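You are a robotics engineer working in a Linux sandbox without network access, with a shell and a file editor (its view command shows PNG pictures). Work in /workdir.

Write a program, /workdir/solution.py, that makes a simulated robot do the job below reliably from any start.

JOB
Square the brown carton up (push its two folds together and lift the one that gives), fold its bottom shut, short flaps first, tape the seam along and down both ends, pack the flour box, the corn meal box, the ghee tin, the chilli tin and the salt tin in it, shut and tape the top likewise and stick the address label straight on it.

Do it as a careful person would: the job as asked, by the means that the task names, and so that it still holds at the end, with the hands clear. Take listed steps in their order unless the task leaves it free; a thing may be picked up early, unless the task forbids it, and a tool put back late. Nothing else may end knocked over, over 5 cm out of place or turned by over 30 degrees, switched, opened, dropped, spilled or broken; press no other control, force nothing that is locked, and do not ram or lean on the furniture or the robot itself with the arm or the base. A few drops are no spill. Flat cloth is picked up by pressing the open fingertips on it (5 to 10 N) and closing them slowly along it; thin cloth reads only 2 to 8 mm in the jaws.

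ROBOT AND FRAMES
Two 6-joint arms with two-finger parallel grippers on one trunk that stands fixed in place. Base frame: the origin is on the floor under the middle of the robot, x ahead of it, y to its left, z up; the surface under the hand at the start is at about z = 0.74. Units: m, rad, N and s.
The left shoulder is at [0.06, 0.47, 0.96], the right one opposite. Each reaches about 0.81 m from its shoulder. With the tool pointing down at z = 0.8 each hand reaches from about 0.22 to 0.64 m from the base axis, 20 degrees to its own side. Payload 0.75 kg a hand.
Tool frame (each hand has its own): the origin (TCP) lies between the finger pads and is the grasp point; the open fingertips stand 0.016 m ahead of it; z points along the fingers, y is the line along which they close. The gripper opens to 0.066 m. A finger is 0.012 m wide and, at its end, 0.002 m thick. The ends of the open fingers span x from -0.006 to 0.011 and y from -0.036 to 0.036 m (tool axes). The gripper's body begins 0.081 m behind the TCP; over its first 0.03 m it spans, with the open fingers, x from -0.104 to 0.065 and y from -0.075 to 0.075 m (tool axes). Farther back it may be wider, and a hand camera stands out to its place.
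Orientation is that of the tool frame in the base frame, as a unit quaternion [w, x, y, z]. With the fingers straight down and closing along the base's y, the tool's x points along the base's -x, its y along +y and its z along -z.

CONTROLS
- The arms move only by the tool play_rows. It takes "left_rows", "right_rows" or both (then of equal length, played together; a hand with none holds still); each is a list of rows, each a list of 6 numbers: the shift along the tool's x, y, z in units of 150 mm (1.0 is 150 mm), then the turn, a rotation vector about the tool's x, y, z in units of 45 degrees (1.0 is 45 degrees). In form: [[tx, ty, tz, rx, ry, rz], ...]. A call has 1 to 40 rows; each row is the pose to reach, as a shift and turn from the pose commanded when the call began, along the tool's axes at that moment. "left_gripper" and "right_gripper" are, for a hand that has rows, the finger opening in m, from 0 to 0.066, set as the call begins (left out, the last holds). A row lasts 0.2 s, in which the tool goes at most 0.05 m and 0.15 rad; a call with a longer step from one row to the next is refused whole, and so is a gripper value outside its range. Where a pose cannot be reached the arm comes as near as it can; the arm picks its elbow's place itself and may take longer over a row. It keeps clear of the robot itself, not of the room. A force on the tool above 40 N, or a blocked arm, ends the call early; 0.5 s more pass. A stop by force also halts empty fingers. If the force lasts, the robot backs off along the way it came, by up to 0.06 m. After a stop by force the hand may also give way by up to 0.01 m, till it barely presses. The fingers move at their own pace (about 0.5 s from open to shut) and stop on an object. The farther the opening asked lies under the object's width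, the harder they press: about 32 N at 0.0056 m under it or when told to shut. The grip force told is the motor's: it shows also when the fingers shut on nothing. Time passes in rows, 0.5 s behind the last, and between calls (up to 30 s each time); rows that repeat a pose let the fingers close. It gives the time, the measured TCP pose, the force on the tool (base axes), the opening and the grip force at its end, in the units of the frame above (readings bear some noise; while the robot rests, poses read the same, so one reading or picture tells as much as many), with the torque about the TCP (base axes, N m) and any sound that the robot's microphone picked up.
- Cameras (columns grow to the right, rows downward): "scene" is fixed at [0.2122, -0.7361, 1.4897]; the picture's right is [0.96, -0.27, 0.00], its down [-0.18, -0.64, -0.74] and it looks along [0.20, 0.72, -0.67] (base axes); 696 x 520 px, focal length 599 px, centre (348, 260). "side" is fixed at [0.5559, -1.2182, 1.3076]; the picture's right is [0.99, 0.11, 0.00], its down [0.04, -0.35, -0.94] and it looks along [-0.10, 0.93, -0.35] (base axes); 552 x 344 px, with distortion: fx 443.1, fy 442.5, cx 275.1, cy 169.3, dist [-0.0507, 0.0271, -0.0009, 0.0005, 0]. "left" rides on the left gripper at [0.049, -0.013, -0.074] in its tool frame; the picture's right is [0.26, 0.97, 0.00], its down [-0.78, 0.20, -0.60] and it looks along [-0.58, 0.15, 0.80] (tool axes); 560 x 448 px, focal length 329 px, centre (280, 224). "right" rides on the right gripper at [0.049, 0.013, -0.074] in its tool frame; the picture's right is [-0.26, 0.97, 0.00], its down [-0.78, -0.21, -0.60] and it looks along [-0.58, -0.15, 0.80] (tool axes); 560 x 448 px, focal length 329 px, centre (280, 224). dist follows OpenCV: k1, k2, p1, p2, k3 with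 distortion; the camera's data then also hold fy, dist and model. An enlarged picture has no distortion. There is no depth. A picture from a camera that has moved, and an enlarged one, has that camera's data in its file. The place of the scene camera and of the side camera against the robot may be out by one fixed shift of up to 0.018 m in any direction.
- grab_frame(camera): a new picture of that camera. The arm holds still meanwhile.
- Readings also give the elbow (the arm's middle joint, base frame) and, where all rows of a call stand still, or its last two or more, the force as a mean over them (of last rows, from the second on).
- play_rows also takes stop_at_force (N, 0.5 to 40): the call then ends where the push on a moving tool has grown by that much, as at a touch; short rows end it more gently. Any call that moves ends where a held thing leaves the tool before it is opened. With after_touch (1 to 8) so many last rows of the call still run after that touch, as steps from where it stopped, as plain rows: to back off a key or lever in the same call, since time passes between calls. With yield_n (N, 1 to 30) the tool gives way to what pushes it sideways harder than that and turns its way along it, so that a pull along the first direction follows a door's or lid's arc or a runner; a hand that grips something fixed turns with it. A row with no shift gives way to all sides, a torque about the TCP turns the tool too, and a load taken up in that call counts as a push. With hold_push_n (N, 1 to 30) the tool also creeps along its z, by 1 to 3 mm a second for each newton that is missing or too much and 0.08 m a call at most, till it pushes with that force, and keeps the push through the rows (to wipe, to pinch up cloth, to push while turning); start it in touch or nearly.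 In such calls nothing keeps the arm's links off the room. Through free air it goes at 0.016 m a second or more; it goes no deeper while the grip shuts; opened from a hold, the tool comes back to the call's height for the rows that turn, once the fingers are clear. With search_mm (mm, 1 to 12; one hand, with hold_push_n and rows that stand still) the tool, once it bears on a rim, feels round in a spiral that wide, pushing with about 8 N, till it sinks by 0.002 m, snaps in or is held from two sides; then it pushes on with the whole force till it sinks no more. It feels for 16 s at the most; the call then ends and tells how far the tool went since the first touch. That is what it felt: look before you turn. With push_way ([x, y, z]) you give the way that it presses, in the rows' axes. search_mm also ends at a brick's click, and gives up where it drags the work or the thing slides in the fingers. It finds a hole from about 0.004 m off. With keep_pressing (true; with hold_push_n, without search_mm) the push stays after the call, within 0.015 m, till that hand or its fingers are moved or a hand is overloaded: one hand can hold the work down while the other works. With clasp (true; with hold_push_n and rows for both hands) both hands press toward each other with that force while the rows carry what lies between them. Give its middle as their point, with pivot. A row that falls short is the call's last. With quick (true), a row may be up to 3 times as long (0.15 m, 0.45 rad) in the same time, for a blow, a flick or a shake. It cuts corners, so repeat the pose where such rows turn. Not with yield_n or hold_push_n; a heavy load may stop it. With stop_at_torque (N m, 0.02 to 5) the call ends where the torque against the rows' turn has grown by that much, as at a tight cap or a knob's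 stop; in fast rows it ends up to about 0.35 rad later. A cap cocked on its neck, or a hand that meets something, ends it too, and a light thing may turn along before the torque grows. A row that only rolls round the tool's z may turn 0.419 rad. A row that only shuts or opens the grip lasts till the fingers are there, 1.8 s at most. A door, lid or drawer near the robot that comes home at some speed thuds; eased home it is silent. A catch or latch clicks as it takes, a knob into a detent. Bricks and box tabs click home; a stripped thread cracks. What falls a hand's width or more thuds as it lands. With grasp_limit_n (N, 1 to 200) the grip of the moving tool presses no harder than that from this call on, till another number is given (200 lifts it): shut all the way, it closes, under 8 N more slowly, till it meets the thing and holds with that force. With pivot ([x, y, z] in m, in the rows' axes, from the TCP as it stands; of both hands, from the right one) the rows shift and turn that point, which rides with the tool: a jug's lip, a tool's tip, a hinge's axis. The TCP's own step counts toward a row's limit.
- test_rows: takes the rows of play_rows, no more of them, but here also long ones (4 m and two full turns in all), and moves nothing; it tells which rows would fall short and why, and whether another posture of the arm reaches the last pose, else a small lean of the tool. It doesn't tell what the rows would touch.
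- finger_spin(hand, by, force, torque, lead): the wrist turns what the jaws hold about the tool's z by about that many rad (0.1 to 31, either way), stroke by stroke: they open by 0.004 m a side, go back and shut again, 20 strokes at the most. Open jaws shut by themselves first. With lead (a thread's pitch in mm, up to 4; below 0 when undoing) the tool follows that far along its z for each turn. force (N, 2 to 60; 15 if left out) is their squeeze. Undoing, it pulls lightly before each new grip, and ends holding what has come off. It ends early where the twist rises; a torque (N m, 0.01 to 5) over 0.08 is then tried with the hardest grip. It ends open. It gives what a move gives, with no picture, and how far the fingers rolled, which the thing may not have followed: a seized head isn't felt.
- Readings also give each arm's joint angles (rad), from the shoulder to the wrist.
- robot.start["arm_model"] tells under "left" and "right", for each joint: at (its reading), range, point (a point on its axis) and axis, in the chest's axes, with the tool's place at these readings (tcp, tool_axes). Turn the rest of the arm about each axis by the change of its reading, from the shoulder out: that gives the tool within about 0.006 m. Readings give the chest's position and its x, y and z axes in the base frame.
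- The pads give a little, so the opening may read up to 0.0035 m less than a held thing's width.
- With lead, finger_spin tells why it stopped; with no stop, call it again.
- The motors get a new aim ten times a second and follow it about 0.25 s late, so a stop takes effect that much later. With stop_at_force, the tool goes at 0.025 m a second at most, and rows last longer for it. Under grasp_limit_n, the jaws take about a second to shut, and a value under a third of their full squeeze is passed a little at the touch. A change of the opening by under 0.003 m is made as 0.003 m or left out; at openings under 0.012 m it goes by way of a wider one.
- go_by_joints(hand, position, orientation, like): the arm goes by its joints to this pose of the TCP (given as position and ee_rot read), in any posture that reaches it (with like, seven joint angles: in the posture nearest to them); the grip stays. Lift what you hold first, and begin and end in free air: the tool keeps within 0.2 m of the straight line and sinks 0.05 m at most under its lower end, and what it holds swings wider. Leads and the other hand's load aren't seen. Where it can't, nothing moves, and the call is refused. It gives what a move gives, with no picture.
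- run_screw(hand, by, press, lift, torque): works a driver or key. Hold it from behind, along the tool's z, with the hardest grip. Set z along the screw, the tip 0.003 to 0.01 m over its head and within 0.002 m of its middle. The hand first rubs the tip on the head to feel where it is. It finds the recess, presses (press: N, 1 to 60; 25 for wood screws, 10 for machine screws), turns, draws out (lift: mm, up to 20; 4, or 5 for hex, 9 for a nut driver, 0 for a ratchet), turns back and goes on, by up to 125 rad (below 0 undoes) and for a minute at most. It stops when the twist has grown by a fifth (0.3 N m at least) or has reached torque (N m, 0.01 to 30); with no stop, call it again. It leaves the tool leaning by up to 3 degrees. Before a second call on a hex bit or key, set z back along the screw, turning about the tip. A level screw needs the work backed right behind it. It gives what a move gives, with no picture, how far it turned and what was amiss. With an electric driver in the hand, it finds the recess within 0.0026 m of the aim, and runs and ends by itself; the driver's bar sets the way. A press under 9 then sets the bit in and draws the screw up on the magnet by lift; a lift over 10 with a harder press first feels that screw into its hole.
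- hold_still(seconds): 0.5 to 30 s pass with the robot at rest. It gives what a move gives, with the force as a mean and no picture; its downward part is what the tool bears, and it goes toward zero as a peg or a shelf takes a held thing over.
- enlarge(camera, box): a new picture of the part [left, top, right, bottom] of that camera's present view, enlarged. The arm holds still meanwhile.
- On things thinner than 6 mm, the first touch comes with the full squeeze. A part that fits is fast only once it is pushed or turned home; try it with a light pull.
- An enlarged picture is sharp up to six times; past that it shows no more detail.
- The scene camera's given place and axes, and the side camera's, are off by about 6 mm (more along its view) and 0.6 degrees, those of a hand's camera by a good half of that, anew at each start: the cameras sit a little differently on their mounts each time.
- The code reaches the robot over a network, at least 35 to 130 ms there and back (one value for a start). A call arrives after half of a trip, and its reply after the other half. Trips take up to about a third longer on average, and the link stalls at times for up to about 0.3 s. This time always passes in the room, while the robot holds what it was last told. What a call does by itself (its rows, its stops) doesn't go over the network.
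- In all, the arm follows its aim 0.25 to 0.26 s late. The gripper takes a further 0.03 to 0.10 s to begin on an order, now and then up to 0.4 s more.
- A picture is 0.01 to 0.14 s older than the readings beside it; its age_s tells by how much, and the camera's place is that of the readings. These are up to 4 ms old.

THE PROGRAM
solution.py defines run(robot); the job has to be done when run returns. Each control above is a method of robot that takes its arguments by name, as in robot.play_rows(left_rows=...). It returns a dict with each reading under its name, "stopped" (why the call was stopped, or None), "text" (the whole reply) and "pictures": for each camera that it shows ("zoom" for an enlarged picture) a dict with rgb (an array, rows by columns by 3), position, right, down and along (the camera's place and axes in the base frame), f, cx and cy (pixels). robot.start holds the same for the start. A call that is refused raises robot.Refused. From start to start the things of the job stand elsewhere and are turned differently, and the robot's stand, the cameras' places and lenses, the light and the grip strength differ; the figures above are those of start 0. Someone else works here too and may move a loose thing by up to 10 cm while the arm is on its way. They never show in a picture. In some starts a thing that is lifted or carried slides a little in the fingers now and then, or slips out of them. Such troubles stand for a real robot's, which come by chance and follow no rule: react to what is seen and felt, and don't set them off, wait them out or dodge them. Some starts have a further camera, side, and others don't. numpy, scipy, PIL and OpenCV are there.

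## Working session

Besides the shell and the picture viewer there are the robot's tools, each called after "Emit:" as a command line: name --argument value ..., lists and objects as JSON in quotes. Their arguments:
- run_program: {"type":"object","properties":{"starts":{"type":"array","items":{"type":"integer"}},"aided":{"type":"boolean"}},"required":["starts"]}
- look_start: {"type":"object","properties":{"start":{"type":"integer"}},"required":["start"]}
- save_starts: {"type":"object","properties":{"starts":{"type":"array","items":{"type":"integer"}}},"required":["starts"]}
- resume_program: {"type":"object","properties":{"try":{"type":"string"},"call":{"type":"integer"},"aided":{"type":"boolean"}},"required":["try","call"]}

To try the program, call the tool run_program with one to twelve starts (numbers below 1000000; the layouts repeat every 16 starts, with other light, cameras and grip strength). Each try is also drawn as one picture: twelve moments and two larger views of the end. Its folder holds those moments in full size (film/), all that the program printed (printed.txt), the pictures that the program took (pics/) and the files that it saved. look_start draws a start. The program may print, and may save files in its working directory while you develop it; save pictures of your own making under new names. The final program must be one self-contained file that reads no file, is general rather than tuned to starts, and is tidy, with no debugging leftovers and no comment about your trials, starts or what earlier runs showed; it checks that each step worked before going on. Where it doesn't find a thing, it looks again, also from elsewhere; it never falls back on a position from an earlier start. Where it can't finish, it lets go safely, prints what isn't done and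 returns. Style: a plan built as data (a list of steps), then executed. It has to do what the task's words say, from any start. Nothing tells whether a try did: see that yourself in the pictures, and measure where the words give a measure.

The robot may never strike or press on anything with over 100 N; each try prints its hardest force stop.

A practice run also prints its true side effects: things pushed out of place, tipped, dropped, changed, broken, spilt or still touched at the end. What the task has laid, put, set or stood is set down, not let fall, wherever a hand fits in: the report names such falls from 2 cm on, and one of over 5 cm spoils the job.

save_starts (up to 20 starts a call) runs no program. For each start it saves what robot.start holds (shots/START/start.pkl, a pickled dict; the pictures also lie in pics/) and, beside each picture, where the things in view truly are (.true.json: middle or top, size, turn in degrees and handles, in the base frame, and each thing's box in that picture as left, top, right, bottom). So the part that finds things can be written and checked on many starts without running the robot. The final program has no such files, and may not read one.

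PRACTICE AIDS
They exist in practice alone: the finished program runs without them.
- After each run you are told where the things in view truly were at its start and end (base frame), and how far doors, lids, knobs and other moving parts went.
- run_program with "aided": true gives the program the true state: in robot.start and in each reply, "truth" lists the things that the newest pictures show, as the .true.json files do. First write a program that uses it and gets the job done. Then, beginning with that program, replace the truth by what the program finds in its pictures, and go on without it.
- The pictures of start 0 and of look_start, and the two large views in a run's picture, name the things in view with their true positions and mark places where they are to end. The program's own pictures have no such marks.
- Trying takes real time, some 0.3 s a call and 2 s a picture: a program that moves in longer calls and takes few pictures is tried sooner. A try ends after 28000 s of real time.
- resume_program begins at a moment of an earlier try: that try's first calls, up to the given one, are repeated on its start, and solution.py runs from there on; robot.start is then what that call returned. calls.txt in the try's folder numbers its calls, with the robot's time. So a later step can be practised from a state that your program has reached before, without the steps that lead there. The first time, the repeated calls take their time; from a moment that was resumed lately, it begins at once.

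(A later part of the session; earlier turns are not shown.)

```bash
cd /workdir/dev; cat j3.py j4.py j5.py plan.py
```

```text
# ---------------------------------------------------------------- tape

def take_gun(job, then):
    """Take the tape gun by its handle, in a posture that suits the poses then, and lift it."""
    R = job.R
    for _ in range(6):
        F = seek(job, "tape gun")
        T = shifted(F, 0.029 * UP) @ ON_HANDLE
        job.ready(R, [above(R, T, 0.2), backed(T, 0.06), T, above(R, T, 0.28)] + then)
        job.move({R: backed(T, 0.06)}, grips={R: 0.055})
        F = track("tape gun", job.view(R), F)
        if F is not None:
            job.spots["tape gun"], G = F, shifted(F, 0.029 * UP)
            if job.gun_home is None or not job.has_gun and apart(G, job.gun_home)[0] > 0.05:
                job.gun_home = G
            T = G @ ON_HANDLE
            job.settle(R)
            job.move({R: [backed(T, 0.04), T]}, step=0.012)
            job.move({}, grips={R: 0}, rest=8, grasp_limit_n=11)
            if R.gap > 0.0235:
                job.wait(1.5)
            brief("shut", "R", False); check_gun(job, ON_HANDLE)  #D
            if holds_gun(job):
                job.has_gun = True
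                grip_gun(job, SAGGED)
                if not job.move({R: [shifted(T, 0.12 * UP), above(R, T, 0.28)]}, step=0.02) and holds_gun(job):
                    job.move({}, grips={R: 0}, rest=3, grasp_limit_n=200)
                    log("      grip force", job.last["right_gripper_force"])  #D
                    R.trim = np.zeros(3)
                    check_gun(job, SAGGED)  #D
                    return
                R.hold(None)
        job.move({}, grips={R: 0.066}, rest=2)
        job.move({R: above(R, T, 0.28)})
    raise Trouble("the tape gun could not be picked up")


def holds_gun(job):
    return 0.017 < job.R.gap < 0.027


def grip_gun(job, H):
    """Note that the right hand is at H in the gun's frame."""
    job.grip = H
    job.R.hold(4.0, at(inv(H), [0.025, 0, -0.004]), at(inv(H), ROLLER))


def put_gun_back(job):
    """Lay the gun down where it was taken: its head touches first, and the handle turns back in the fingers."""
    R, T = job.R, job.gun_home @ ON_HANDLE
    R.trim = np.zeros(3)
    job.move({R: [above(R, shifted(T, -0.03 * Y), 0.28), shifted(T, 0.12 * UP)]})
    job.settle(R)
    job.move({R: shifted(T, 0.02 * UP)}, step=0.012)
    R.hold(None)
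    job.move({R: T}, step=0.006, rest=1)
    brief("gun down", "R", False); check_gun(job, ON_HANDLE)  #D
    job.move({}, grips={R: 0.045}, rest=2)
    job.move({R: [shifted(T, 0.05 * UP), above(R, T, 0.25)]})
    job.move({}, grips={R: 0.066})
    job.spots["tape gun"], job.has_gun = shifted(job.gun_home, -0.029 * UP), False
    check_spot(job, "tape gun")  #D


class Snag(Trouble):
    """The tape gun did not run as it should."""


def run_gun(job, top, places, along=0, up=0, step=0.007):
    """Lead the gun through places (see gun_at), pushing along the seam and upward. Returns what was heard."""
    B, R = job.box, job.R
    stopped = job.move({R: [B @ gun_at(top, *place) @ job.grip for place in places]}, pushes={R: along * B[:3, 0] + up * UP}, step=step)
    check_roller(job, top, places[-1])  #D
    behind = (at(R.aim, R.contact) - at(R.T, R.contact)) @ B[:3, 0]
    if stopped or not holds_gun(job) or up and behind > 0.022:
        raise Snag
    return job.listen()


def unrolled(sounds):
    return "rip" in sounds and "snap" not in sounds


def line_up(job, top):
    """Learn how the gun hangs in the fingers, from where the left camera sees its roller against the seam. Returns whether it does."""
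    B, view = job.box @ pose(top * UP), job.view(job.L)
    roller = at(inv(B) @ job.R.T @ inv(job.grip), ROLLER)
    ys = np.arange(-0.08, 0.0801, 0.001)
    across = lambda image, *ends: view.sample(image, view.pixels(at(B, np.linspace(*ends, 20)[:, None] + ys[:, None] * Y))).mean(0)
    lid = across(view.light, -0.065 * X, -0.035 * X)
    seam = ys[np.argmax((np.minimum(np.roll(lid, 4), np.roll(lid, -4)) - lid) * (np.abs(ys) < 0.02))]
    band = across((2 * view.colour("orange") - 1) * (1 - view.hidden), *(roller * [1, 0, 1] + [0.01, 0, z] for z in (-0.004, 0.016)))
    match = np.convolve(band, np.r_[-np.ones(6), np.ones(49), -np.ones(6)] / 61, "same")
    miss = ys[np.argmax(match)] - seam - roller[1]
    log("      line up: seam", mm(seam), "roller", mm(ys[np.argmax(match)] - seam), "miss", mm(miss), round(match.max(), 2), "view", view.n)  #D
    if match.max() > 0.2:
        grip_gun(job, swung(job.grip, job.grip[:3, 3], Y, miss / 0.18))
    return match.max() > 0.2


def up_the_far_end(job, top):
    """Listen for the height at which the tape takes, above any that comes up from below, and roll it up to the edge."""
    run_gun(job, top, [BEFORE_THE_FAR_END], step=0.03)
    for _ in range(2):
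        run_gun(job, top, [on_far_end(0.022, 0.015)], step=0.015)
        if not line_up(job, top):
            return False
    run_gun(job, top, [on_far_end(-0.066, 0.015)], step=0.02)
    job.settle(job.R)
    z, took = -0.071, None
    while z < (-0.03 if took is None else min(took + 0.036, 0.002)):
        z += 0.005
        sounds = run_gun(job, top, [on_far_end(z)], 6)
        if "snap" in sounds or "rip" in sounds and took is None:
            took = z
    run_gun(job, top, [on_far_end(z, 0.002)])
    return took is not None and took < -0.03


def onto_the_lid(job, top):
    """Lift the roller over the far edge and roll it on till the tape holds the flaps."""
    run_gun(job, top, [(-0.124, 0.026, 8), on_seam(-0.086, 0.016)])
    line_up(job, top)
    return unrolled(run_gun(job, top, [on_seam(-0.086, 0.01)]) + run_gun(job, top, [on_seam(-0.086)], 0, -6, 0.004)
                    + run_gun(job, top, [on_seam(-0.06)], 0, -6, 0.005))


def along_the_seam(job, top):
    """Move the left hand off the seam, which the tape now holds, and roll on to the near edge."""
    L, B = job.L, job.box
    job.move({L: B @ over_seam(top, 0.01)}, rest=1)
    job.move({L: [B @ over_seam(top, 0.03, 0.06), B @ over_seam(top, 0.07, 0.12), B @ shifted(over_seam(top, 0.08, 0.12), -0.16 * Y)]})
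    job.ready(L, [B @ shifted(beside_seam(top, 0.06), -0.04 * Y), B @ beside_seam(top, 0)])
    job.move({L: B @ beside_seam(top, 0.03)}, grips={L: 0.05})
    job.move({L: B @ beside_seam(top, 0.004)}, pushes={L: -16 * UP}, step=0.01)
    brief("beside", "L"); check_box(job)  #D
    return all(unrolled(run_gun(job, top, [on_seam(s)], 0, -6, 0.005)) for s in (-0.004, 0.052, 0.108))


def down_the_near_end(job, top):
    """Lift the roller over the near edge and roll it down the wall."""
    run_gun(job, top, [on_seam(0.116, 0.008)])
    run_gun(job, top, [on_near_end(0.02, 0.008), on_near_end(-0.016, 0.012)], step=0.012)
    job.settle(job.R)
    return "rip" in run_gun(job, top, [on_near_end(-0.016)], -6) + run_gun(job, top, [on_near_end(-0.046)], -6, 0, 0.004)


def hold_flaps(job, top):
    """Press both long flaps down, with the left hand's fingers astride the seam."""
    L, B = job.L, job.box
    job.ready(L, [B @ over_seam(top, 0.1), B @ over_seam(top, 0)])
    job.move({L: B @ over_seam(top, 0.07)}, grips={L: 0.066})
    job.settle(L)
    job.move({L: B @ over_seam(top, 0.013)}, pushes={L: -8 * UP}, step=0.01)
    job.move({}, grips={L: 0.035}, pushes={L: -8 * UP}, rest=1)
    job.move({L: B @ over_seam(top, 0.004)}, pushes={L: -20 * UP}, step=0.01, rest=1)
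    brief("pressed", "L"); check_box(job)  #D


def tape(job, top):
    """Hold the long flaps down, run the gun up the far end, along the seam and down the near end, and pull it off there."""
    L, R = job.L, job.R
    box = watch_box(job, job.views[0])
    take_gun(job, [job.box @ gun_at(top, *place) @ SAGGED for place in GUN_PLACES])
    right = box()[:3, 1]
    hold_flaps(job, top)
    job.listen()
    job.unbroken = False
    with contextlib.suppress(Snag):
        job.unbroken = all(stroke(job, top) for stroke in (up_the_far_end, onto_the_lid, along_the_seam, down_the_near_end))
    off = shifted(R.aim, -0.003 * R.push)
    job.move({R: off}, step=0.008)
    job.move({R: [shifted(off, 0.13 * right + 0.02 * UP), shifted(off, 0.2 * right + 0.15 * UP)]}, step=0.02)
    brief("away", "R"); check_gun(job, SAGGED)  #D
    job.move({L: shifted(L.aim, 0.006 * UP)})
    job.move({L: [shifted(L.aim, 0.04 * UP), shifted(L.aim, 0.09 * UP - 0.1 * right)]}, grips={L: 0.066})
    put_gun_back(job)


def strip_shows(job, points, normal):
    """The share of these points of the box at which the last pictures show tape, redder than the board to either side."""
    seen = np.zeros(len(points), bool)
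    for view in job.views:
        if (at(inv(job.box), view.camera[:3, 3]) - points[0]) @ normal > 0.05:
            left, middle, right = (view.sample(view.warm, view.pixels(at(job.box, points + aside * Y))) for aside in (-0.052, 0, 0.052))
            seen |= middle > np.maximum(left, right) + 0.1
    return seen.mean()


def taped(job):
    """Whether the tape was heard to come off in one piece, and is seen on the seam and down the near end."""
    top = LOW if job.upright else HIGH
    seam = [strip_shows(job, np.linspace([-0.095, y, top], [0.095, y, top], 20), UP) for y in (-0.008, 0.008)]
    end = strip_shows(job, np.linspace([0.1086, 0, top - 0.009], [0.1086, 0, top - 0.044], 12), X)
    log("   taped?", job.unbroken, np.round(seam, 2), end, job.flaps.round())  #D
    return job.unbroken and min(seam) > 0.88 and end > 0.7 and job.flaps[:2].min() > 75


def tape_bottom(job):
    tape(job, HIGH)
    measure_box(job, job.box, 90, 90)


def tape_top(job):
    shift_full_box(job, "top", TAPING[LOW])
    tape(job, LOW)
    measure_box(job, job.box, 90, 90)


# ---------------------------------------------------------------- turning over and packing

def turn_over(job):
    """Tip the box onto its far end between both hands, then take it by a flap and stand it on its bottom."""
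    B, goal = job.box, job.sites["packing"]
    way = [B @ on_end(angle, height) for angle, height in ((0, 0.1), (0, 0.125), (20, 0.15), (45, 0.16), (70, 0.15), (90, 0.125), (90, 0.1086))]
    if not clasp(job, at_wall, way, 0.042):
        raise Trouble("the box could not be tipped over")
    shape = placed(carton([math.pi / 2] * 4, [0] * 4, 0, rotm(Y, -math.pi / 2)))
    measure(job, shape, values_of(shifted(B, -0.0275 * B[:3, 0])), [0.03, 0.03, 0.15], 0.2)
    E = shifted(job.box, 0.0275 * job.box[:3, 0]) @ on_end(90, 0.1086)
    log("   on end off by", mm(E[:3, 3] - way[-1][:3, 3]), round(deg(yaw_of(job.box) - yaw_of(B)), 1)); state()  #D
    job.park(job.L)
    if not carry_by_flap(job, job.R, ON_SHORT_FLAP, [E] + tumbling(E, goal @ OVERTURNED, 0.0894)):
        raise Trouble("the box could not be stood on its bottom")
    job.upright = True
    measure_box(job, goal, 0, 0)


def shift_full_box(job, name, work):
    """Slide the upright box, between both hands, to the site of this name unless it is near enough."""
    goal = job.sites[name]
    for _ in range(3):
        B = job.box
        if abs(wrap(yaw_of(B) - yaw_of(goal))) < rad(9) and (suits(job, work, B) or apart(B, goal)[0] < 0.008):
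            return
        held = clasp(job, at_full_box, [blend(B, goal, s) for s in np.linspace(0, 1, 5)], 0.066)
        measure_box(job, goal if held else B, job.flaps[:2].mean(), job.flaps[2:].mean())
    if margins(job, work, [job.box]).min() < -0.015:
        raise Trouble("the box could not be brought to a good place")


def splay(job, kind):
    """Bend a pair of the top's flaps outward, so that they leave room for the hand."""
    B, arms = job.box, job.arms
    place = lambda arm, angle, off=0.004: B @ inside_flap(kind, arm.side, angle, off)
    normal = lambda arm, angle: B[:3, :3] @ slant(90 + min(angle, -22), outward(kind, arm.side))
    for arm in arms:
        job.ready(arm, [shifted(place(arm, 0, 0.028), 0.07 * UP)] + [place(arm, a) for a in (0, -45, -102)])
    job.move({arm: place(arm, 0, 0.028) for arm in arms}, grips={arm: 0.05 * (kind == "long") for arm in arms})
    job.settle(*arms)
    follow(job, arms, [(-angle, more) for angle, more in FOLDING + [(102, 0)]], place, normal)
    job.move({arm: [place(arm, -80), place(arm, -50, 0.015), shifted(place(arm, -40, 0.02), 0.1 * UP)] for arm in arms}, step=0.02)
    job.move({}, grips={arm: 0.066 for arm in arms})
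    state("off")  #D


def open_wide(job):
    shift_full_box(job, "packing", PACKING)
    if job.flaps[:2].max() > -35:
        splay(job, "long")
        measure_box(job, job.box, -53, job.flaps[2:].mean())
    if job.flaps[2:].max() > -35:
        splay(job, "short")
        measure_box(job, job.box, -53, -53)


def pack(job):
    """Stand the tins in the far half of the box, and lay the two boxes, one on the other, in its near half."""
    R, B = job.R, job.box
    job.ready(R, [R.gaze(np.array([max(B[0, 3] - 0.08, 0.25), B[1, 3] - 0.33, TABLE + 0.4]), B[:3, 3] + 0.08 * UP)])
    box = watch_box(job, job.view(R))
    boxes = sorted(GOODS[:2], key=lambda name: np.linalg.norm(job.spots[name][:3, 3] - job.L.shoulder))
    for name, (slot, lean) in zip([*GOODS[2:], *boxes], SLOTS):
        transfer(job, name, lambda F: box() @ slot, lean, 0.2)
        check_spot(job, name)  #D
        if shows(name, job.view(job.L), job.spots[name]):
            job.packed.add(name)
    measure_box(job, job.box, -53, -53)


SHUTTING_TOP = [(-50, 0), (-36, 1), (-22, 1), (-8, 1), (4, 0), (16, 0), (28, 0), (40, 0), (52, 0), (64, 0), (77, 0), (90, 0)]


def come_behind(job, arms, kind, gap):
    """Bring hands to the outside of splayed top flaps. Returns where they are to be, by angle."""
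    B = job.box
    place = lambda arm, angle, off=0.005: B @ top_flap(kind, arm.side, angle, off)
    for arm in arms:
        job.ready(arm, [above(arm, place(arm, -56, 0.025), 0.1)] + [place(arm, a) for a in (-56, 0, 45, 95)])
    job.move({arm: place(arm, -56, 0.025) for arm in arms}, grips={arm: gap for arm in arms}, rest=1)
    job.settle(*arms)
    return place


def leave_flaps(job, place):
    job.move({arm: [place(arm, 70), place(arm, 40, 0.02), shifted(place(arm, 30, 0.03), 0.1 * UP)] for arm in job.arms}, step=0.02)
    job.move({}, grips={arm: 0.066 for arm in job.arms})
    state("off")  #D


def fold_top_short(job):
    push = inward(job.box, "short")
    place = come_behind(job, job.arms, "short", 0)
    force = follow(job, job.arms, SHUTTING_TOP + [(97, 0)], place, push)
    follow(job, [job.R], [(110, 0), (125, 0)], place, push, force)
    job.wait(10)
    leave_flaps(job, place)
    measure_box(job, job.box, -53, 60)


def hold_short_flaps(job):
    """Press both short flaps down with the left hand. Returns its way off them."""
    L, B = job.L, job.box
    press = lambda s, z: B @ presser(yaw_of(B), s, z)
    job.ready(L, [press(-0.046, 0.12), press(-0.046, 0.04), press(-0.046, -0.02)])
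    job.move({L: press(-0.046, 0.052)}, grips={L: 0})
    job.settle(L)
    for s, z, force in ((-0.046, 0.025, 2), (-0.046, 0.01, 5), (-0.048, -0.004, 7), (-0.05, -0.01, 9)):
        job.move({L: press(s, z)}, pushes={L: -force * UP}, step=0.01)
    brief("presser", "L")  #D
    return [shifted(press(-0.05, 0.02), -0.005 * B[:3, 1]), shifted(press(-0.05, 0.12), -0.04 * B[:3, 1])]


def fold_top_long(job):
    """Hold the short flaps down while the right long flap comes over them, then fold the left one."""
    L, R, B = job.L, job.R, job.box
    push = inward(B, "long")
    job.ready(R, [B @ shifted(top_flap("long", -1, -56, 0.025), 0.1 * UP)])
    way_off = hold_short_flaps(job) if job.flaps[:2].max() < 0 else [L.aim]
    place = come_behind(job, [R], "long", 0.04)
    force = follow(job, [R], SHUTTING_TOP[:5] + [(14, 0), (24, 0), (33, 0), (42, 0)], place, push)
    job.move({L: way_off}, step=0.015)
    follow(job, [R], SHUTTING_TOP[8:], place, push, force)
    job.move({}, pushes={R: -12 * UP})
    come_behind(job, [L], "long", 0.04)
    follow(job, [L], SHUTTING_TOP + [(90, 0)], place, push)
    job.wait(10)
    leave_flaps(job, place)
    measure_box(job, B, 45, 90)


# ---------------------------------------------------------------- the label

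def take_label(job):
    """Pinch the label's free end and peel it off its feeder."""
    R = job.R
    F = seek(job, "label")
    F = level([*F[:2, 3], TABLE + 0.075], wrap(yaw_of(F), math.pi))
    T = F @ ON_LABEL
    raised = F @ tip([-0.035, 0, 0.16], axes(slant(82, X), y=-UP))
    job.ready(R, [backed(T, 0.07), T, shifted(T, 0.04 * UP), raised])
    job.move({R: backed(T, 0.03)}, grips={R: 0.035})
    job.settle(R)
    job.move({R: T}, step=0.01)
    job.move({}, grips={R: 0}, rest=4, grasp_limit_n=200)
    check_label(job, "shut")  #D
    job.move({R: shifted(T, 0.03 * UP + 0.005 * F[:3, 0])}, step=0.005)
    job.move({R: raised}, step=0.012)
    check_label(job, "up")  #D


def stick_label(job):
    """Lay the label on the lid, far end first, and press it on all over."""
    shift_full_box(job, "label", LABELLING)
    R, B = job.R, job.box
    job.park(job.L)
    take_label(job)
    job.ready(R, [B @ laying(50, 0.08), B @ laying(50), B @ laying(25), B @ laying(0)])
    job.move({R: B @ laying(50, 0.02)})
    job.settle(R)
    check_label(job, "over")  #D
    job.move({R: [B @ laying(angle) for angle in (50, 38, 25, 12)]}, step=0.008)
    job.move({R: B @ laying(0, 0.004)}, pushes={R: -2 * UP}, step=0.008)
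    check_label(job, "laid")  #D
    job.move({R: shifted(R.aim, 0.002 * UP)}, grips={R: 0.012}, rest=2)
    job.move({R: shifted(R.aim, 0.03 * B[:3, 0] + 0.006 * UP)}, step=0.006)
    job.move({R: shifted(R.aim, 0.02 * B[:3, 0] + 0.07 * UP)})
    check_label(job, "off")  #D
    job.ready(R, [B @ on_lid(-0.043, 0.06), B @ on_lid(0.043, 0)])
    job.move({R: B @ on_lid(-0.043, 0.025)}, grips={R: 0.02})
    job.settle(R)
    for s in (-0.043, -0.014, 0.014, 0.043):
        job.move({R: B @ on_lid(s, 0.02)})
        job.move({R: B @ on_lid(s, 0)}, pushes={R: -8 * UP}, step=0.008, rest=2)
        check_label(job, f"pressed {s}")  #D
        job.move({R: B @ on_lid(s, 0.02)}, step=0.012)
    job.move({R: B @ on_lid(0.043, 0.15)}, grips={R: 0.066})
    measure_box(job, B, 90, 90)
    check_label(job, "end")  #D


def labelled(job):
    """Whether the last pictures show the label lying on the lid, along the seam."""
    views = [seen_as("label", view)[0] for view in job.views]
    masks = [ramp(-view.warm, -0.3, -0.15) for view in views]
    B, shape = job.box, placed([slab([0, 0, LOW], [0.114, 0.076, 0.0004])])
    x, share, n = fit(shape, values_of(shifted(B, LABEL_ASIDE * B[:3, 1])), [0.02, 0.02, 0.2], views, masks, (14, 10, 7, 5, 4))
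    log("   labelled?", mm(at(inv(B), [*x[:2], TABLE])), round(deg(wrap(x[2] - yaw_of(B))), 1), round(share, 2), n)  #D
    return share > 0.45 and abs(wrap(x[2] - yaw_of(B))) < rad(10)


# ---------------------------------------------------------------- the plan

def flaps(long=(-90, 120), short=(-90, 120)):
    """A check that the upper flaps, as last measured, lie within these ranges of angles."""
    return lambda job: all(low < angle < high for angle, (low, high) in zip(job.flaps, (long, long, short, short)))


def let_go(job):
    """Put the tape gun back, take the hands off whatever they touch, and park them."""
    if job.has_gun and holds_gun(job):
        job.move({job.R: shifted(job.R.aim, max(TABLE + 0.3 - job.R.tips[2], 0) * UP)}, step=0.02)
        put_gun_back(job)
    for arm in job.arms:
        arm.hold(None)
        job.move({arm: arm.aim}, grips={arm: min(arm.gap + 0.015, 0.066)}, rest=2)
        job.move({arm: above(arm, arm.aim, max(TABLE + 0.28 - arm.tips[2], 0))}, step=0.02)
    job.park()


Step = collections.namedtuple("Step", "name act worked tries")
PLAN = [
    Step("find the carton", calibrate, lambda job: job.box is not None, 3),
    Step("find the other things", survey, lambda job: len(job.spots) == len(THINGS), 1),
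    Step("make room", make_room, lambda job: not in_the_way(job, -0.01), 2),
    Step("square the carton up", square_up, lambda job: abs(job.shear) < rad(28), 5),
    Step("stand it bottom up", stand_up, lambda job: job.flaps is not None, 3),
    Step("fold the bottom's short flaps", fold_bottom_short, flaps(short=(50, 120)), 3),
    Step("fold the bottom's long flaps", fold_bottom_long, flaps(long=(30, 100), short=(50, 120)), 3),
    Step("tape the bottom", tape_bottom, taped, 3),
    Step("turn the box over", turn_over, lambda job: job.upright, 1),
    Step("open its top wide", open_wide, flaps(long=(-90, -30), short=(-90, -30)), 3),
    Step("pack the goods", pack, lambda job: len(job.packed) == len(GOODS), 1),
    Step("fold the top's short flaps", fold_top_short, flaps(short=(20, 120)), 3),
    Step("fold the top's long flaps", fold_top_long, flaps(long=(25, 100), short=(20, 120)), 3),
    Step("tape the top", tape_top, taped, 3),
    Step("stick the label on", stick_label, labelled, 1),
]


def carry_out(job, step):
    for attempt in range(step.tries):
        job.attempt = attempt
        step.act(job)
        if step.worked(job):
            return
        log("   CHECK FAILED", step.name)  #D
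    raise Trouble("it did not come out right")


def run(robot):
    job, to_do = Job(robot), list(PLAN)
    try:
        while to_do:
            carry_out(job, to_do[0])
            to_do.pop(0)
        job.park()
    except (Trouble, robot.Refused) as trouble:
        with contextlib.suppress(Trouble, robot.Refused):
            let_go(job)
        print(f"Stopped: {trouble}. Not done: {'; '.join(step.name for step in to_do) or 'park the hands'}.")
```

```bash
cd /workdir/dev; cat vis.py dbg.py b lg sec dr dry.py
```

```text
# ---------------------------------------------------------------- pictures

def ramp(v, low, high):
    return np.clip((v - low) / (high - low), 0, 1)


class View:
    """A picture, its colours measured against grey, and its camera."""

    def __init__(self, picture, arm=None):
        self.rgb, self.arm = picture["rgb"], arm
        self.camera = camera_pose(picture)
        self.f, self.centre = picture["f"], np.array([picture["cx"], picture["cy"]])
        if arm is not None:
            self.reading, self.q, self.mount = arm.reading, arm.q, inv(arm.reading) @ self.camera
            self.camera = self.placed(arm.offset, arm.lens)
        smooth = cv2.GaussianBlur(self.rgb.astype(np.float32), (0, 0), 0.8)
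        r, g, b = np.moveaxis(np.log(smooth + 8), 2, 0)
        light, warm, green = smooth.mean(2), r - b, g - (r + b) / 2
        grey = (np.abs(warm - 0.03) < 0.2) & (np.abs(green) < 0.08) & (light > 70) & (light < 240)
        usual = [np.median(v[grey]) for v in (light, warm, green)] if grey.sum() > 500 else [130.0, 0.0, 0.0]
        self.light, self.warm, self.green = light / usual[0], warm - usual[1], green - usual[2]
        dark = (self.light < 0.55) & (np.abs(self.warm) < 0.17) & (np.abs(self.green) < 0.08) | (smooth.max(2) < 0.38 * usual[0])
        self.hidden = cv2.dilate(cv2.morphologyEx(dark.astype(np.uint8), cv2.MORPH_OPEN, np.ones((7, 7))), np.ones((7, 7)))

    def placed(self, offset, lens):
        """The pose of a hand's camera if the joints' readings and its mount are out by so much."""
        return self.arm.corrected(self.reading, self.q, offset) @ twist(lens) @ self.mount

    def colour(self, name):
        """How much (0 to 1) each pixel has of this colour."""
        w, g = self.warm, self.green
        if name == "brown":
            return ramp(w, 0.12, 0.42) * ramp(g + 0.06 * w, -0.06, -0.02) * ramp(0.25 * w - g, -0.05, -0.01)
        if name == "orange":
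            return ramp(w, 0.66, 0.9) * ramp(g, -0.08, -0.03) * ramp(0.26 * w - g, -0.02, 0.03)
        if name == "red":
            return ramp(w, 0.15, 0.55) * ramp(-g - 0.15 * w, -0.02, 0.04)
        if name == "yellow":
            return ramp(w, 0.3, 0.9) * ramp(g - 0.25 * w, -0.02, 0.03)
        if name == "blue":
            return ramp(-w, 0.12, 0.45) * ramp(-g, -0.25, -0.15)
        if name == "green":
            return ramp(g - 1.2 * np.maximum(w, 0), 0.1, 0.3)
        coarse = cv2.resize(self.light, None, fx=0.125, fy=0.125, interpolation=cv2.INTER_AREA)
        n = 1 + 2 * math.ceil(0.006 * self.f / max(self.camera[2, 3] - TABLE - 0.06, 0.1))
        filled = cv2.morphologyEx(coarse, cv2.MORPH_CLOSE, np.ones((5, 5)))
        around = cv2.dilate(cv2.morphologyEx(filled, cv2.MORPH_OPEN, cv2.getStructuringElement(cv2.MORPH_ELLIPSE, (n, n))), np.ones((5, 5)))
        around = cv2.resize(np.maximum(around, 0.9), self.light.shape[::-1])
        return ramp(self.light / around, 1.0, 1.3) * ramp(-np.hypot(w, g), -0.35, -0.25)

    def pixels(self, points, camera=None):
        p = at(inv(self.camera if camera is None else camera), points)
        return self.centre + self.f * p[..., :2] / np.maximum(p[..., 2:], 0.02)

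    def ground(self, pixels, z):
        """Where the rays through these pixels meet the height z."""
        u = (np.asarray(pixels, float) - self.centre) / self.f
        d = np.concatenate([u, np.ones_like(u[..., :1])], -1) @ self.camera[:3, :3].T
        return self.camera[:3, 3] + d * (z - self.camera[2, 3]) / np.minimum(d[..., 2:], -1e-3)

    def sample(self, image, pixels, outside=0.0):
        u = np.asarray(pixels, np.float32)
        values = map_coordinates(image, [u[..., 1].ravel(), u[..., 0].ravel()], np.float32, order=1, cval=outside)
        return values.reshape(u.shape[:-1])

    def cover(self, solids, shrink=1, camera=None):
        """The picture of convex solids, and the pixels of their corners."""
        image = np.zeros([n // shrink for n in self.rgb.shape[:2]], np.uint8)
        u = self.pixels(np.concatenate(solids), camera)
        fixed = np.round(np.clip((u + 0.5) / shrink - 0.5, -4000, 4000) * 8).astype(np.int32)
        for corners in np.split(fixed, np.cumsum([len(solid) for solid in solids])[:-1]):
            cv2.fillConvexPoly(image, cv2.convexHull(corners), 1, shift=3)
        return image, u

    def outline(self, solids, camera=None, spacing=5):
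        """Points along the outline of convex solids: the two corners that each lies between, its share, its normal."""
        cover, u = self.cover(solids, 1, camera)
        rims, first = [], 0
        for solid in solids:
            hull = first + cv2.convexHull(u[first:first + len(solid)].astype(np.float32), returnPoints=False)[:, 0]
            rims += zip(hull, np.roll(hull, -1))
            first += len(solid)
        rows = []
        for i, j in rims:
            length = np.linalg.norm(u[j] - u[i])
            n = min(200, int(length / spacing + 0.7))
            rows += [(i, j, (k + 0.5) / n, (u[j, 1] - u[i, 1]) / length, (u[i, 0] - u[j, 0]) / length) for k in range(n)]
        rows = np.array(rows).reshape(-1, 5)
        i, j, t, normal = rows[:, 0].astype(int), rows[:, 1].astype(int), rows[:, 2:3], rows[:, 3:]
        p = u[i] * (1 - t) + u[j] * t
        free = sum(self.sample(cover, p + d * normal, 1) for d in (1.8, 4.5)) < 0.5
        free &= self.sample(cover, p - 3 * normal) > 0.5
        return i[free], j[free], t[free], normal[free]

    def edges(self, mask, points, normals, reach):
        """How far along each normal the mask ends, how sharply, and whether that place can be seen."""
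        d = np.arange(-reach - 3, reach + 4)
        line = points[:, None] + d[:, None] * normals[:, None]
        profile, blind = self.sample(mask, line), self.sample(self.hidden, line, 1) > 0
        part = lambda v, k: v[:, 3 + k:v.shape[1] - 3 + k]
        fall = sum(w * (part(profile, -k) - part(profile, k)) for k, w in ((1, 0.4), (2, 0.35), (3, 0.25)))
        fall[part(blind, 0) | part(blind, 2) | part(blind, -2)] = 0
        best = np.argmax(fall * (1 - 0.4 * (d[3:-3] / reach) ** 2), 1)
        a, b, c = (fall[np.arange(len(best)), np.clip(best + k, 0, 2 * reach)] for k in (-1, 0, 1))
        fine = np.clip(0.5 * (a - c) / np.minimum(a - 2 * b + c, -1e-3), -0.5, 0.5)
        return best - reach + fine, b, ~blind[:, reach + 3]


def fit(shape, guess, doubt, views, masks, reaches=(14, 10, 7, 5, 4, 4), cameras=None, start=None):
    """Adjust the values of a shape till its outline lies on the masks' edges; doubt is how far each may be from guess.

    Returns the values, the share of the visible outline that lies on an edge, and the number of such points."""
    guess, doubt = np.array(guess, float), np.array(doubt, float)
    cameras = cameras or (lambda values: [view.camera for view in views])
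    x = guess if start is None else np.array(start, float)
    for reach in reaches:
        solids, places = shape(x), cameras(x)
        varied = [(np.concatenate(shape(x + d)), cameras(x + d)) for d in 1e-3 * np.diag(doubt)]
        slopes, offsets, weights, visible = [], [], [], 0
        for k, (view, mask) in enumerate(zip(views, masks)):
            i, j, t, normal = view.outline(solids, places[k])
            u = np.array([view.pixels(corners, moved[k]) for corners, moved in [(np.concatenate(solids), places)] + varied])
            p = u[:, i] * (1 - t) + u[:, j] * t
            offset, sharpness, seen = view.edges(mask, p[0], normal, reach)
            slopes.append(1e3 * ((p[1:] - p[0]) * normal).sum(2).T)
            offsets.append(offset)
            weights.append(ramp(sharpness, 0.15, 0.45))
            visible += seen.sum()
        J, offset, weight = np.concatenate(slopes), np.concatenate(offsets), np.concatenate(weights)
        step = np.zeros(len(x))
        for width in (reach, 0.6 * reach, 0.4 * reach):
            w = weight / (1 + ((offset - J @ step) / width) ** 2) ** 2 / (0.75 * reach) ** 2
            step = np.linalg.solve(J.T @ (J * w[:, None]) + np.eye(len(x)), J.T @ (w * offset) - (x - guess) / doubt)
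        x = x + step * doubt
    good = int(((np.abs(offset - J @ step) < 2.2) & (weight > 0.3)).sum())
    return x, good / max(visible, 1), good


def coverage(shape, views, masks):
    """A score, by a shape's values, of how much it covers of the masks and how little of the rest."""
    gains = [cv2.resize((2 * mask - 1) * (1 - view.hidden), None, fx=0.25, fy=0.25, interpolation=cv2.INTER_AREA)
             for view, mask in zip(views, masks)]

    def score(x):
        solids = shape(x)
        return sum(float(gain[view.cover(solids, 4)[0] > 0].sum()) for view, gain in zip(views, gains))

    return score


def swing(score, x, hinges):
    """The values x, with the angles of these hinges changed where another one scores clearly better."""
    for i in hinges:
        tried = [np.r_[x[:i], rad(angle), x[i + 1:]] for angle in range(-70, 91, 10)]
        scores = np.array([score(values) for values in tried])
        if scores.max() > score(x) + 50:
            x = min(itertools.compress(tried, scores > scores.max() - 10), key=lambda values: abs(values[i] - x[i]))
    return x


def search(shape, seeds, strides, views, masks, keep=3):
    """The values, starting from the best few seeds, at which a shape covers the masks best."""
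    score, found = coverage(shape, views, masks), []
    for best, x in sorted(((score(x), tuple(x)) for x in np.array(seeds, float)), reverse=True)[:keep]:
        steps = np.diag(strides)[np.nonzero(strides)]
        for scale in (1, 1, 0.5, 0.25):
            for _ in range(12):
                nearby = max((score(x + d), tuple(x + d)) for d in scale * np.vstack([steps, -steps]))
                if nearby[0] <= best:
                    break
                best, x = nearby
        found.append((best, x))
    return [np.array(x) for _, x in sorted(found, reverse=True)]


def blobs(views, masks, z, size):
    """Where patches of the masks, about size across, lie if they are at the height z."""
    places = []
    for view, mask in zip(views, masks):
        solid = cv2.morphologyEx((mask > 0.5).astype(np.uint8), cv2.MORPH_CLOSE, np.ones((5, 5)))
        _, _, stats, middles = cv2.connectedComponentsWithStats(solid)
        for area, p in zip(stats[1:, 4], view.ground(middles[1:], z)):
            across = math.sqrt(area) * np.linalg.norm(p - view.camera[:3, 3]) / view.f
            if 0.35 * size < across < 3 * size and 0.1 < p[0] < 0.9 and abs(p[1]) < 0.85:
                places.append(p[:2])
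    return places


# ---------------------------------------------------------------- shapes

LONG, SHORT, FLAP, BOARD, INSET = 0.21, 0.15, 0.077, 0.0036, 0.002
HINGE = {"long": 0.0505, "short": 0.0465}
CUBE = np.array([[i, j, k] for i in (0, 1) for j in (0, 1) for k in (0, 1)], float)
LYING = np.column_stack([X, UP, -Y])


def block(corner, *sides):
    return corner + CUBE @ np.array(sides)


def slab(middle, size):
    return np.asarray(middle) + (CUBE - 0.5) * size


def drum(x, y, radius, low, high, corners=20):
    return np.array([[x, y, z] + radius * heading(a) for a in np.arange(corners) * 2 * math.pi / corners for z in (low, high)])


def carton(upper, lower, shear=0.0, stance=np.eye(3)):
    """The boards of the carton as it rests on the table.

    upper and lower are the flaps' angles, inward, at the walls toward -y, +x, +y and -x; shear leans the short walls."""
    across = SHORT * heading(math.pi / 2 - shear)
    posts = np.array([0 * X, LONG * X, LONG * X + across, across]) - (LONG * X + across) / 2
    boards = []
    for k, kind in enumerate(("long", "short") * 2):
        a, side = posts[k], posts[(k + 1) % 4] - posts[k]
        u, h = unit(side), HINGE[kind]
        out = np.array([u[1], -u[0], 0])
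        boards.append(block(a - h * UP, side, BOARD * out, 2 * h * UP))
        for way, angle in ((UP, upper[k]), (-UP, lower[k])):
            c, s = math.cos(angle), math.sin(angle)
            n = c * out + s * way
            boards.append(block(a + INSET * u + h * way + BOARD / 2 * (out - n), side - 2 * INSET * u, BOARD * n, FLAP * (c * way - s * out)))
    boards = np.array(boards) @ stance.T
    return boards - boards[..., 2].min() * UP


def placed(solids):
    """The shape of solids that stand on the table at x, y and yaw."""
    return lambda v: [at(level([v[0], v[1], TABLE], v[2]), solid) for solid in solids]


FLAT = carton([0] * 4, [0] * 4, rad(88), LYING)
GUN_RED = [slab([-0.0893, -0.0167, 0], [0.1285, 0.021, 0.03]), drum(0.0353, 0.0100, 0.037, 0.024, 0.0255)]
Thing = collections.namedtuple("Thing", "colour solids size turns")
THINGS = {
    "flour box": Thing("blue", [slab([0, 0, 0.021], [0.10, 0.054, 0.042])], (0.10, 0.054, 0.042), range(0, 180, 30)),
    "corn meal box": Thing("yellow", [slab([0, 0, 0.021], [0.10, 0.054, 0.042])], (0.10, 0.054, 0.042), range(0, 180, 30)),
    "ghee tin": Thing("green", [drum(0, 0, 0.0245, 0.041, 0.042)], (0.054, 0.054, 0.042), [0]),
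    "chilli tin": Thing("red", [drum(0, 0, 0.0205, 0.035, 0.036)], (0.046, 0.046, 0.036), [0]),
    "salt tin": Thing("white", [drum(0, 0, 0.0215, 0.035, 0.036)], (0.046, 0.046, 0.036), [0]),
    "tape gun": Thing("red", [solid + 0.029 * UP for solid in GUN_RED], (0.307, 0.075, 0.058), range(0, 360, 20)),
    "label": Thing("white", [slab([0, 0, 0.075], [0.114, 0.076, 0.0004])], (0.114, 0.076, 0.075), range(-90, 90, 30)),
}


def seen_as(name, view):
    """The view and the mask in which a thing shows; the label's feeder is dark but hides nothing."""
    if name == "label":
        view = copy.copy(view)
        view.hidden = 0 * view.hidden
    return view, view.colour(THINGS[name].colour)


def track(name, view, F):
    """The frame of a thing that is thought to be at F, or None if it isn't there."""
    thing, (view, mask) = THINGS[name], seen_as(name, view)
    shape = placed([solid + (F[2, 3] - TABLE) * UP for solid in thing.solids])
    doubt = [0.01, 0.01, 0.05 if len(thing.turns) > 1 else 1e-3]
    x, share, n = fit(shape, [*F[:2, 3], yaw_of(F)], doubt, [view], [mask], (24, 16, 10, 7, 5, 5))
    log("      track", name, mm(x[:2] - F[:2, 3]), round(deg(x[2] - yaw_of(F)), 1), round(share, 2), n, "view", view.n)  #D
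    return level([*x[:2], F[2, 3]], x[2]) if share > 0.55 and n > 15 else None


def shows(name, view, F):
    """Whether a good part of the place where a thing should be seen has its colour."""
    thing = THINGS[name]
    where = (view.cover([at(F, solid) for solid in thing.solids])[0] > 0) & (view.hidden == 0)
    log("      shows", name, round(float(view.colour(thing.colour)[where].mean()), 2), where.sum(), "view", view.n)  #D
    return where.sum() > 50 and view.colour(thing.colour)[where].mean() > 0.2


def find(name, views, allowed):
    """The frame of a thing, at a place that is allowed, from the view that shows it best; or None."""
    thing = THINGS[name]
    shape, turning, found = placed(thing.solids), len(thing.turns) > 1, []
    for view, mask in (seen_as(name, view) for view in views):
        seeds = [[*p, rad(a)] for p in blobs([view], [mask], TABLE + thing.size[2], thing.size[1]) if allowed(p) for a in thing.turns]
        for guess in search(shape, seeds, [0.012, 0.012, 0.15 * turning], [view], [mask], 5):
            x, share, n = fit(shape, guess, [0.02, 0.02, 0.2 if turning else 1e-3], [view], [mask], (8, 6, 4, 4, 3))
            whole = n / max(len(view.outline(shape(x), None)[0]), 1)
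            u = (view.pixels(np.concatenate(shape(x))) - view.centre) / view.centre
            if share > 0.7 and whole > 0.6 and n > 12 and np.abs(u).max() < 1.02 and allowed(x[:2]):
                found.append((whole - 0.3 * np.linalg.norm(u.mean(0)), tuple(x)))
    return level([*max(found)[1][:2], TABLE], max(found)[1][2]) if found else None


def table_edge(views, out, span, along, unseen):
    """How far along out the table reaches: the longest straight step in colour within span, or unseen if none shows."""
    ds = np.arange(*span, 0.003)
    grid = ds[:, None, None] * out + np.arange(*along, 0.01)[:, None] * np.abs(np.cross(out, UP)) + TABLE * UP
    steps = np.zeros(len(ds))
    for view in views:
        u = view.pixels(grid)
        grey = (np.hypot(view.warm, view.green) < 0.12) & (view.light > 0.6) & (view.hidden == 0)
        light, warm, table = (view.sample(v, u, np.nan) for v in (np.log(view.light + 0.05), view.warm, grey.astype(np.float32)))
        change = np.nan_to_num(np.hypot(light[4:] - light[:-4], 2 * (warm[4:] - warm[:-4])) * table[:-4])
        steps[2:-2] += (ramp(change, 0.08, 0.25) * (np.nan_to_num(warm[4:]) < 0.42)).sum(1)
    log("   edge", ds[np.argmax(steps)], steps.max(), np.median(steps))  #D
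    return ds[np.argmax(steps)] if steps.max() > 40 + 5 * np.median(steps) else unseen

# ---------------------------------------------------------------- development aids
import sys, builtins, traceback, pickle, json, time, glob
np.set_printoptions(precision=3, suppress=True, linewidth=200)
VERBOSE = False
_logf, TRUTH, COUNT, JOB = [], {}, [0], []
def log(*a, **k):
    if not _logf: _logf.append(open("log.txt", "w"))
    builtins.print(*a, file=_logf[0], flush=True, **k)
def mm(v):
    return str(np.round(np.asarray(v) * 1000).astype(int).tolist()).replace(", ", ",")
def true(name):
    return TRUTH.get(name, (0, None))[1]
def fresh():
    return {n: t for n, (c, t) in TRUTH.items() if c == COUNT[0]}
def state(tag=""):
    out = []
    for n, t in fresh().items():
        if n == "brown carton": out.append(f"C{mm(t['centre'])} y{t['yaw']:.0f} t{t['tilt']}")
        elif "carton" in n and "now" in t:
            w = n.split()[2:]
            if w[0] in ("back", "right") and w[1] == "wall": continue
            out.append((w[0][0].upper() + ("" if w[1] == "wall" else w[1][0])) + f"={t['now']:.0f}")
    log("   ", tag, " ".join(sorted(out)))
def brief(tag="", arms="LR", st=True):
    job = JOB[0]
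    s = str(tag)
    for a in [getattr(job, c) for c in arms]:
        s += f" {a.name[0].upper()} lag={mm(a.lag)} g={a.gap*1000:.1f}"
    state(s) if st else log("   ", s)
def check_flat(job):
    c = true("brown carton")
    if c: log("   flat off by", mm(job.box[:2, 3] - (np.array(c["centre"]) + 0.075 * heading(rad(c["yaw"])))[:2]), round(deg(wrap(yaw_of(job.box) - rad(c["yaw"]))), 1))
def true_box():
    cs, ys = [], []
    for n, t in fresh().items():
        if "carton" in n and "flap" in n and abs(t["axis"][2]) < 0.3:
            p, a = np.array(t["pivot"]), unit(t["axis"]); short = "left" in n or "right" in n
            inward = np.cross(a, UP if p[2] > (0.79 if JOB[0].upright else 0.866) else -UP)
            cs.append(p + (0.105 if short else 0.075) * inward)
            if not short: ys.append(math.atan2(a[1], a[0]))
    if "brown carton" in fresh(): ys = [rad(true("brown carton")["yaw"])]
    return level([*np.mean(cs, 0)[:2], TABLE], ys[0]) if cs and ys else None
FIXED = {}
def snap(cam, p=None, r=0.2):
    robot = JOB[0].robot
    if p is None: return robot.grab_frame(camera=cam)
    if cam not in FIXED: FIXED[cam] = robot.start.get("pictures", {}).get(cam) or robot.grab_frame(camera=cam)["pictures"][cam]
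    P = FIXED[cam]; d = np.asarray(p) - P["position"]; z = d @ P["along"]
    u = P["cx"] + P["f"] * (d @ P["right"]) / z, P["cy"] + P["f"] * (d @ P["down"]) / z; k = P["f"] * r / z
    H, W = P["rgb"].shape[:2]
    robot.enlarge(camera=cam, box=[int(v) for v in (max(0, u[0] - k * W / H), max(0, u[1] - k), min(W, u[0] + k * W / H), min(H, u[1] + k))])
def both(p, r=0.2):
    snap("scene", p, r); snap("side", p, r)
class Proxy:
    def __init__(s, robot):
        s.r, s.start, s.Refused = robot, robot.start, robot.Refused; s.note(robot.start)
    def note(s, r):
        for t in r.get("truth") or []: TRUTH[t["name"]] = (COUNT[0], t)
        if r.get("heard"): log("      heard", r["heard"], r.get("clock"))
        if r.get("stopped"): log("      STOPPED", r["stopped"][:110], r.get("clock"))
        for k in r:
            if k not in ("stopped", "text", "clock", "truth", "pictures", "chest position", "chest axes", "arm_model", "heard", "taken") and not k.startswith(("left_", "right_", "stop", "hardest")) and "joints allow" not in k and "times" not in k:
                log("      NOTE", k, str(r[k])[:150])
    def __getattr__(s, name):
        def call(**k):
            r = getattr(s.r, name)(**k); COUNT[0] += 1; s.note(r); return r
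        return call
def run(robot):
    first, stop = globals().get("FIRST", 0), globals().get("STOP", 99)
    proxy = Proxy(robot)
    if globals().get("RESUME"):
        f = open(glob.glob(f"/workdir/runs/{RESUME}*/states.pkl")[0], "rb"); S = []
        while True:
            try: S.append(pickle.load(f))
            except EOFError: break
        first, clock, COUNT[0], arms, d, old = min(S, key=lambda s: abs(s[1] - robot.start["clock"]))
        log("resumed at step", first, clock, robot.start["clock"])
        for n, v in old.items(): TRUTH.setdefault(n, v)
        job = Job.__new__(Job); job.sounds, job.packed, job.gun_home, job.flaps, job.has_gun = "", set(), None, None, False; job.__dict__.update(d); job.robot = proxy
        job.L, job.R = job.arms = tuple(Arm.__new__(Arm) for _ in arms)
        for a, v in zip(job.arms, arms): a.__dict__.update(v)
        job.took(robot.start)
    else:
        job = Job(proxy)
    JOB.append(job)
    if "dry_hook" in globals(): robot.bot = job; dry_hook(job); first = FIRST
    out, shots = open("states.pkl", "wb"), open("views.pkl", "wb")
    pickle.dump([a.__dict__ for a in job.arms], shots); nview = [0]
    plain = Job.view
    def view(s, arm):
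        v = plain(s, arm)
        pickle.dump(dict(n=nview[0], step=now[0], arm=arm.name, rgb=cv2.imencode(".png", v.rgb)[1].tobytes(), f=v.f, centre=v.centre, reading=v.reading, q=v.q, mount=v.mount, gap=arm.gap,
                         offset=arm.offset, lens=arm.lens, truth={n: t for n, (c, t) in TRUTH.items()}, fresh=list(fresh())), shots); shots.flush()
        v.n = nview[0]; nview[0] += 1
        return v
    Job.view = view; now = [0]
    try:
        for i, step in enumerate(PLAN + [Step("park", Job.park, lambda job: True, 1)]):
            if i < first: continue
            pickle.dump((i, job.last["clock"], COUNT[0], [a.__dict__ for a in job.arms], {k: v for k, v in job.__dict__.items() if k not in ("robot", "L", "R", "arms", "last", "views")}, TRUTH), out); out.flush()
            log(f"== {i} {step.name} (call {COUNT[0]}, {job.last['clock']:.0f} s, view {nview[0]})"); now[0] = i
            if i > stop: break
            if "views" not in job.__dict__ and job.flaps is not None: job.views = [job.view(a) for a in job.arms]
            carry_out(job, step)
        if "after" in globals(): after(job)
    except Exception:
        log("EXC", [(f.name, f.lineno) for f in traceback.extract_tb(sys.exc_info()[2])][1:], repr(sys.exc_info()[1])); builtins.print("EXC", [f.name for f in traceback.extract_tb(sys.exc_info()[2])][1:], sys.exc_info()[1])
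def check_spot(job, name):
    t = true({"tape gun": "red tape gun", "label": "address label"}.get(name, name)); F = job.spots[name]
    if t: log("   spot", name, mm(F[:2, 3]), "off", mm(F[:2, 3] - t["centre"][:2]), "" if "tin" in name else round(deg(wrap(yaw_of(F) - rad(t["yaw"]) - (name != "tape gun") * math.pi / 2, math.pi)), 1))
def check_box(job):
    B = true_box()
    if B is not None: log("   box off by", mm(job.box[:2, 3] - B[:2, 3]), round(deg(wrap(yaw_of(job.box) - yaw_of(B), math.pi)), 1))
    state()
def true_gun(G):
    t = fresh().get("red tape gun")
    if not t: return None
    c, h = np.array(t["centre"]), np.array(t["handles"][0]); d = unit(c - h); found = []
    for a in np.arange(-20, 20, 0.25):
        z = rotm(d, rad(a)) @ unit(G[:3, 2] - d * (d @ G[:3, 2])); x = rotm(z, -math.atan2(0.0167, 0.0937)) @ d
        cost = ((deg(math.acos(z[2])) - t["tilt"]) / 0.8) ** 2 + (deg(wrap(math.atan2(x[1], x[0]) - rad(t["yaw"]))) / (0.5 + 0.7 / max(math.hypot(*x[:2]), 0.01))) ** 2 + (a / 3) ** 2
        found.append((cost, a, z, x))
    _, _, z, x = min(found, key=lambda f: f[:2])
    return pose(c, axes(z, x=x))
def check_gun(job, H):
    if globals().get("GUNVIEWS"): job.view(job.R)
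    G = job.R.T @ inv(H); T = true_gun(G)
    if T is not None: D = inv(G) @ T; log("   gun in hand: handle off", mm(at(D, [-0.04, -0.0167, 0]) - [-0.04, -0.0167, 0]), "roller off", mm(at(D, ROLLER) - ROLLER), "turn", np.degrees(rotvec(D[:3, :3])).round(1), "gap", mm(job.R.gap))
def check_roller(job, top, place):
    if globals().get("GUNVIEWS"): job.view(job.R)
    G = job.R.T @ inv(job.grip); T = true_gun(G); B = true_box(); x = ""
    if T is not None and B is not None:
        B = level(B[:3, 3], yaw_of(job.box) + wrap(yaw_of(B) - yaw_of(job.box), math.pi)); T = inv(B) @ T
        x = f"true {mm(at(T, ROLLER) - top * UP)} axis {np.round(T[:3, 2], 2)} phi {deg(math.atan2(-T[0, 0], -T[2, 0])):.0f} box {mm(at(inv(job.box), B[:3, 3])[:2])} {deg(yaw_of(inv(job.box) @ B)):.1f}"
    log("     ", mm(place[:2]), mm(at(inv(job.box) @ G, ROLLER) - top * UP), mm(job.R.gap), x, "F", round(np.linalg.norm(job.last["right_contact_force"])))
def check_label(job, tag):
    t = fresh().get("address label"); B = true_box()
    if t: log("   label", tag, mm(at(inv(job.box), t["centre"])), round(deg(wrap(rad(t["yaw"] + 90) - yaw_of(job.box), math.pi)), 1), "tilt", t["tilt"], t["foot_top_z"], "in hand", mm(at(inv(job.R.T), t["centre"])), "lag", mm(job.R.lag), "gap", job.R.gap)
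#!/bin/bash
# b [extra python lines]: builds the development solution
cd /workdir/dev; printf '%s\n' "$@" > /tmp/extra.py
./mk.sh core.py vis.py j0.py j1.py poses.py $(ls j[2-9].py) plan.py dbg.py /tmp/extra.py
#!/bin/bash
# lg [run prefix] [width]: a run's log
d=$(ls -d /workdir/runs/${1:-[0-9]}* | sort | tail -1); echo $d; sed -E 's/ (Bb|Bt|Fb|Ft|Lb|Lt|Rb|Rt)=-?[01]\b//g; s/ lag=//g' $d/log.txt | cut -c1-${2:-190}
#!/bin/bash
# sec run_dir_prefix step [width]
f=$(ls -d /workdir/runs/$1 | head -1)/log.txt; awk -v s="== $2 " 'index($0,"== ")==1{p=index($0,s)==1} p' $f | sed 's/  */ /g' | cut -c1-${3:-130}
#!/bin/bash
cd /workdir/dev; sed 's#/tmp/dry#/tmp/dry2#g' dry.py > /tmp/dry2.py
python3 dry.py 0 1 2 3 4 5 6 7 > /tmp/d1.txt 2>&1 &
python3 /tmp/dry2.py 8 9 10 11 12 13 14 15 > /tmp/d2.txt 2>&1; wait; cat /tmp/d1.txt /tmp/d2.txt
"""dry.py START... : runs /workdir/solution.py on a stand-in robot that only follows its aims"""
import sys, pickle, glob, json, os, numpy as np
from scipy.spatial.transform import Rotation
class Fake:
    class Refused(Exception): pass
    def __init__(s, k):
        s.start = pickle.load(open(f'/workdir/shots/{k}/start.pkl', 'rb')); T = {}
        for f in glob.glob(f'/workdir/shots/{k}/pics/*.true.json'):
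            for t in json.load(open(f))['things']: T[t['name']] = t
        s.start['truth'] = list(T.values()); s.r = dict(s.start); s.n = s.pics = s.rows = 0; s.dry = True; s.k = k
    def reply(s, **more):
        s.n += 1; r = dict(s.r); r.update(stopped=None, text='', heard=None, pictures={}); r['clock'] = s.r['clock'] + 0.7
        for a in s.bot.arms:
            q, miss = a.ik(a.aim, a.q_aim)
            step = len([l for l in open('log.txt') if l.startswith('==')]) + 1 if miss > 1e-3 else 0
            if miss > 1e-3 and step not in s.__dict__.setdefault('told', set()): s.told.add(step); print(step, 'DRY: unreachable', a.name, round(miss, 3), np.round(a.aim[:3, 3], 3), np.round(q, 2))
            T = a.fk(q)[0]; x, y, z, w = Rotation.from_matrix(T[:3, :3]).as_quat()
            r[a.name + '_position'] = T[:3, 3].tolist(); r[a.name + '_ee_rot'] = [w, x, y, z]; r[a.name + '_joint angles'] = list(q[:2]) + [0] + list(q[2:])
        r.update(more); s.r = r; return r
    def play_rows(s, **k):
        more = {}
        for n in ('left', 'right'):
            if n + '_rows' in k:
                R = np.array([[0] * 6] + k[n + '_rows']); assert 1 < len(R) <= 41
                assert np.linalg.norm(np.diff(R[:, :3], axis=0), axis=1).max() * 0.15 <= 0.05
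                Q = Rotation.from_rotvec(R[:, 3:] * np.pi / 4); assert (Q[:-1].inv() * Q[1:]).magnitude().max() <= 0.15
                rows = len(R) - 1
            if n + '_gripper' in k: assert 0 <= k[n + '_gripper'] <= 0.066, k[n + '_gripper']; more[n + '_finger_gap'] = max(k[n + '_gripper'], 0.002)
        s.rows += rows; s.r['clock'] += 0.2 * rows
        return s.reply(**more)
    def go_by_joints(s, **k): s.r['clock'] += 1; return s.reply()
    def hold_still(s, seconds): return s.reply()
    def test_rows(s, **k): return s.reply()
    def grab_frame(s, camera): s.pics += 1; return dict(pictures={camera: s.start['pictures'][camera]}, truth=s.start['truth'], stopped=None, text='')
    def enlarge(s, camera, box): s.pics += 1; return dict(pictures={'zoom': s.start['pictures'][camera]}, truth=s.start['truth'], stopped=None, text='')
os.makedirs('/tmp/dry', exist_ok=True); os.chdir('/tmp/dry')
for k in sys.argv[1:]:
    G = {'__name__': 'solution'}; exec(compile(open('/workdir/solution.py').read() + open('/workdir/dev/dryhook.py').read(), 'solution.py', 'exec'), G)
    f = Fake(int(k)); G['run'](f); L = open('log.txt').read(); print(f'start {k}: {f.n} calls, {f.r["clock"]:.0f} s', len([l for l in L.splitlines() if 'aside' in l]), [l for l in L.splitlines() if l.startswith('==')][-1][:30])
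```

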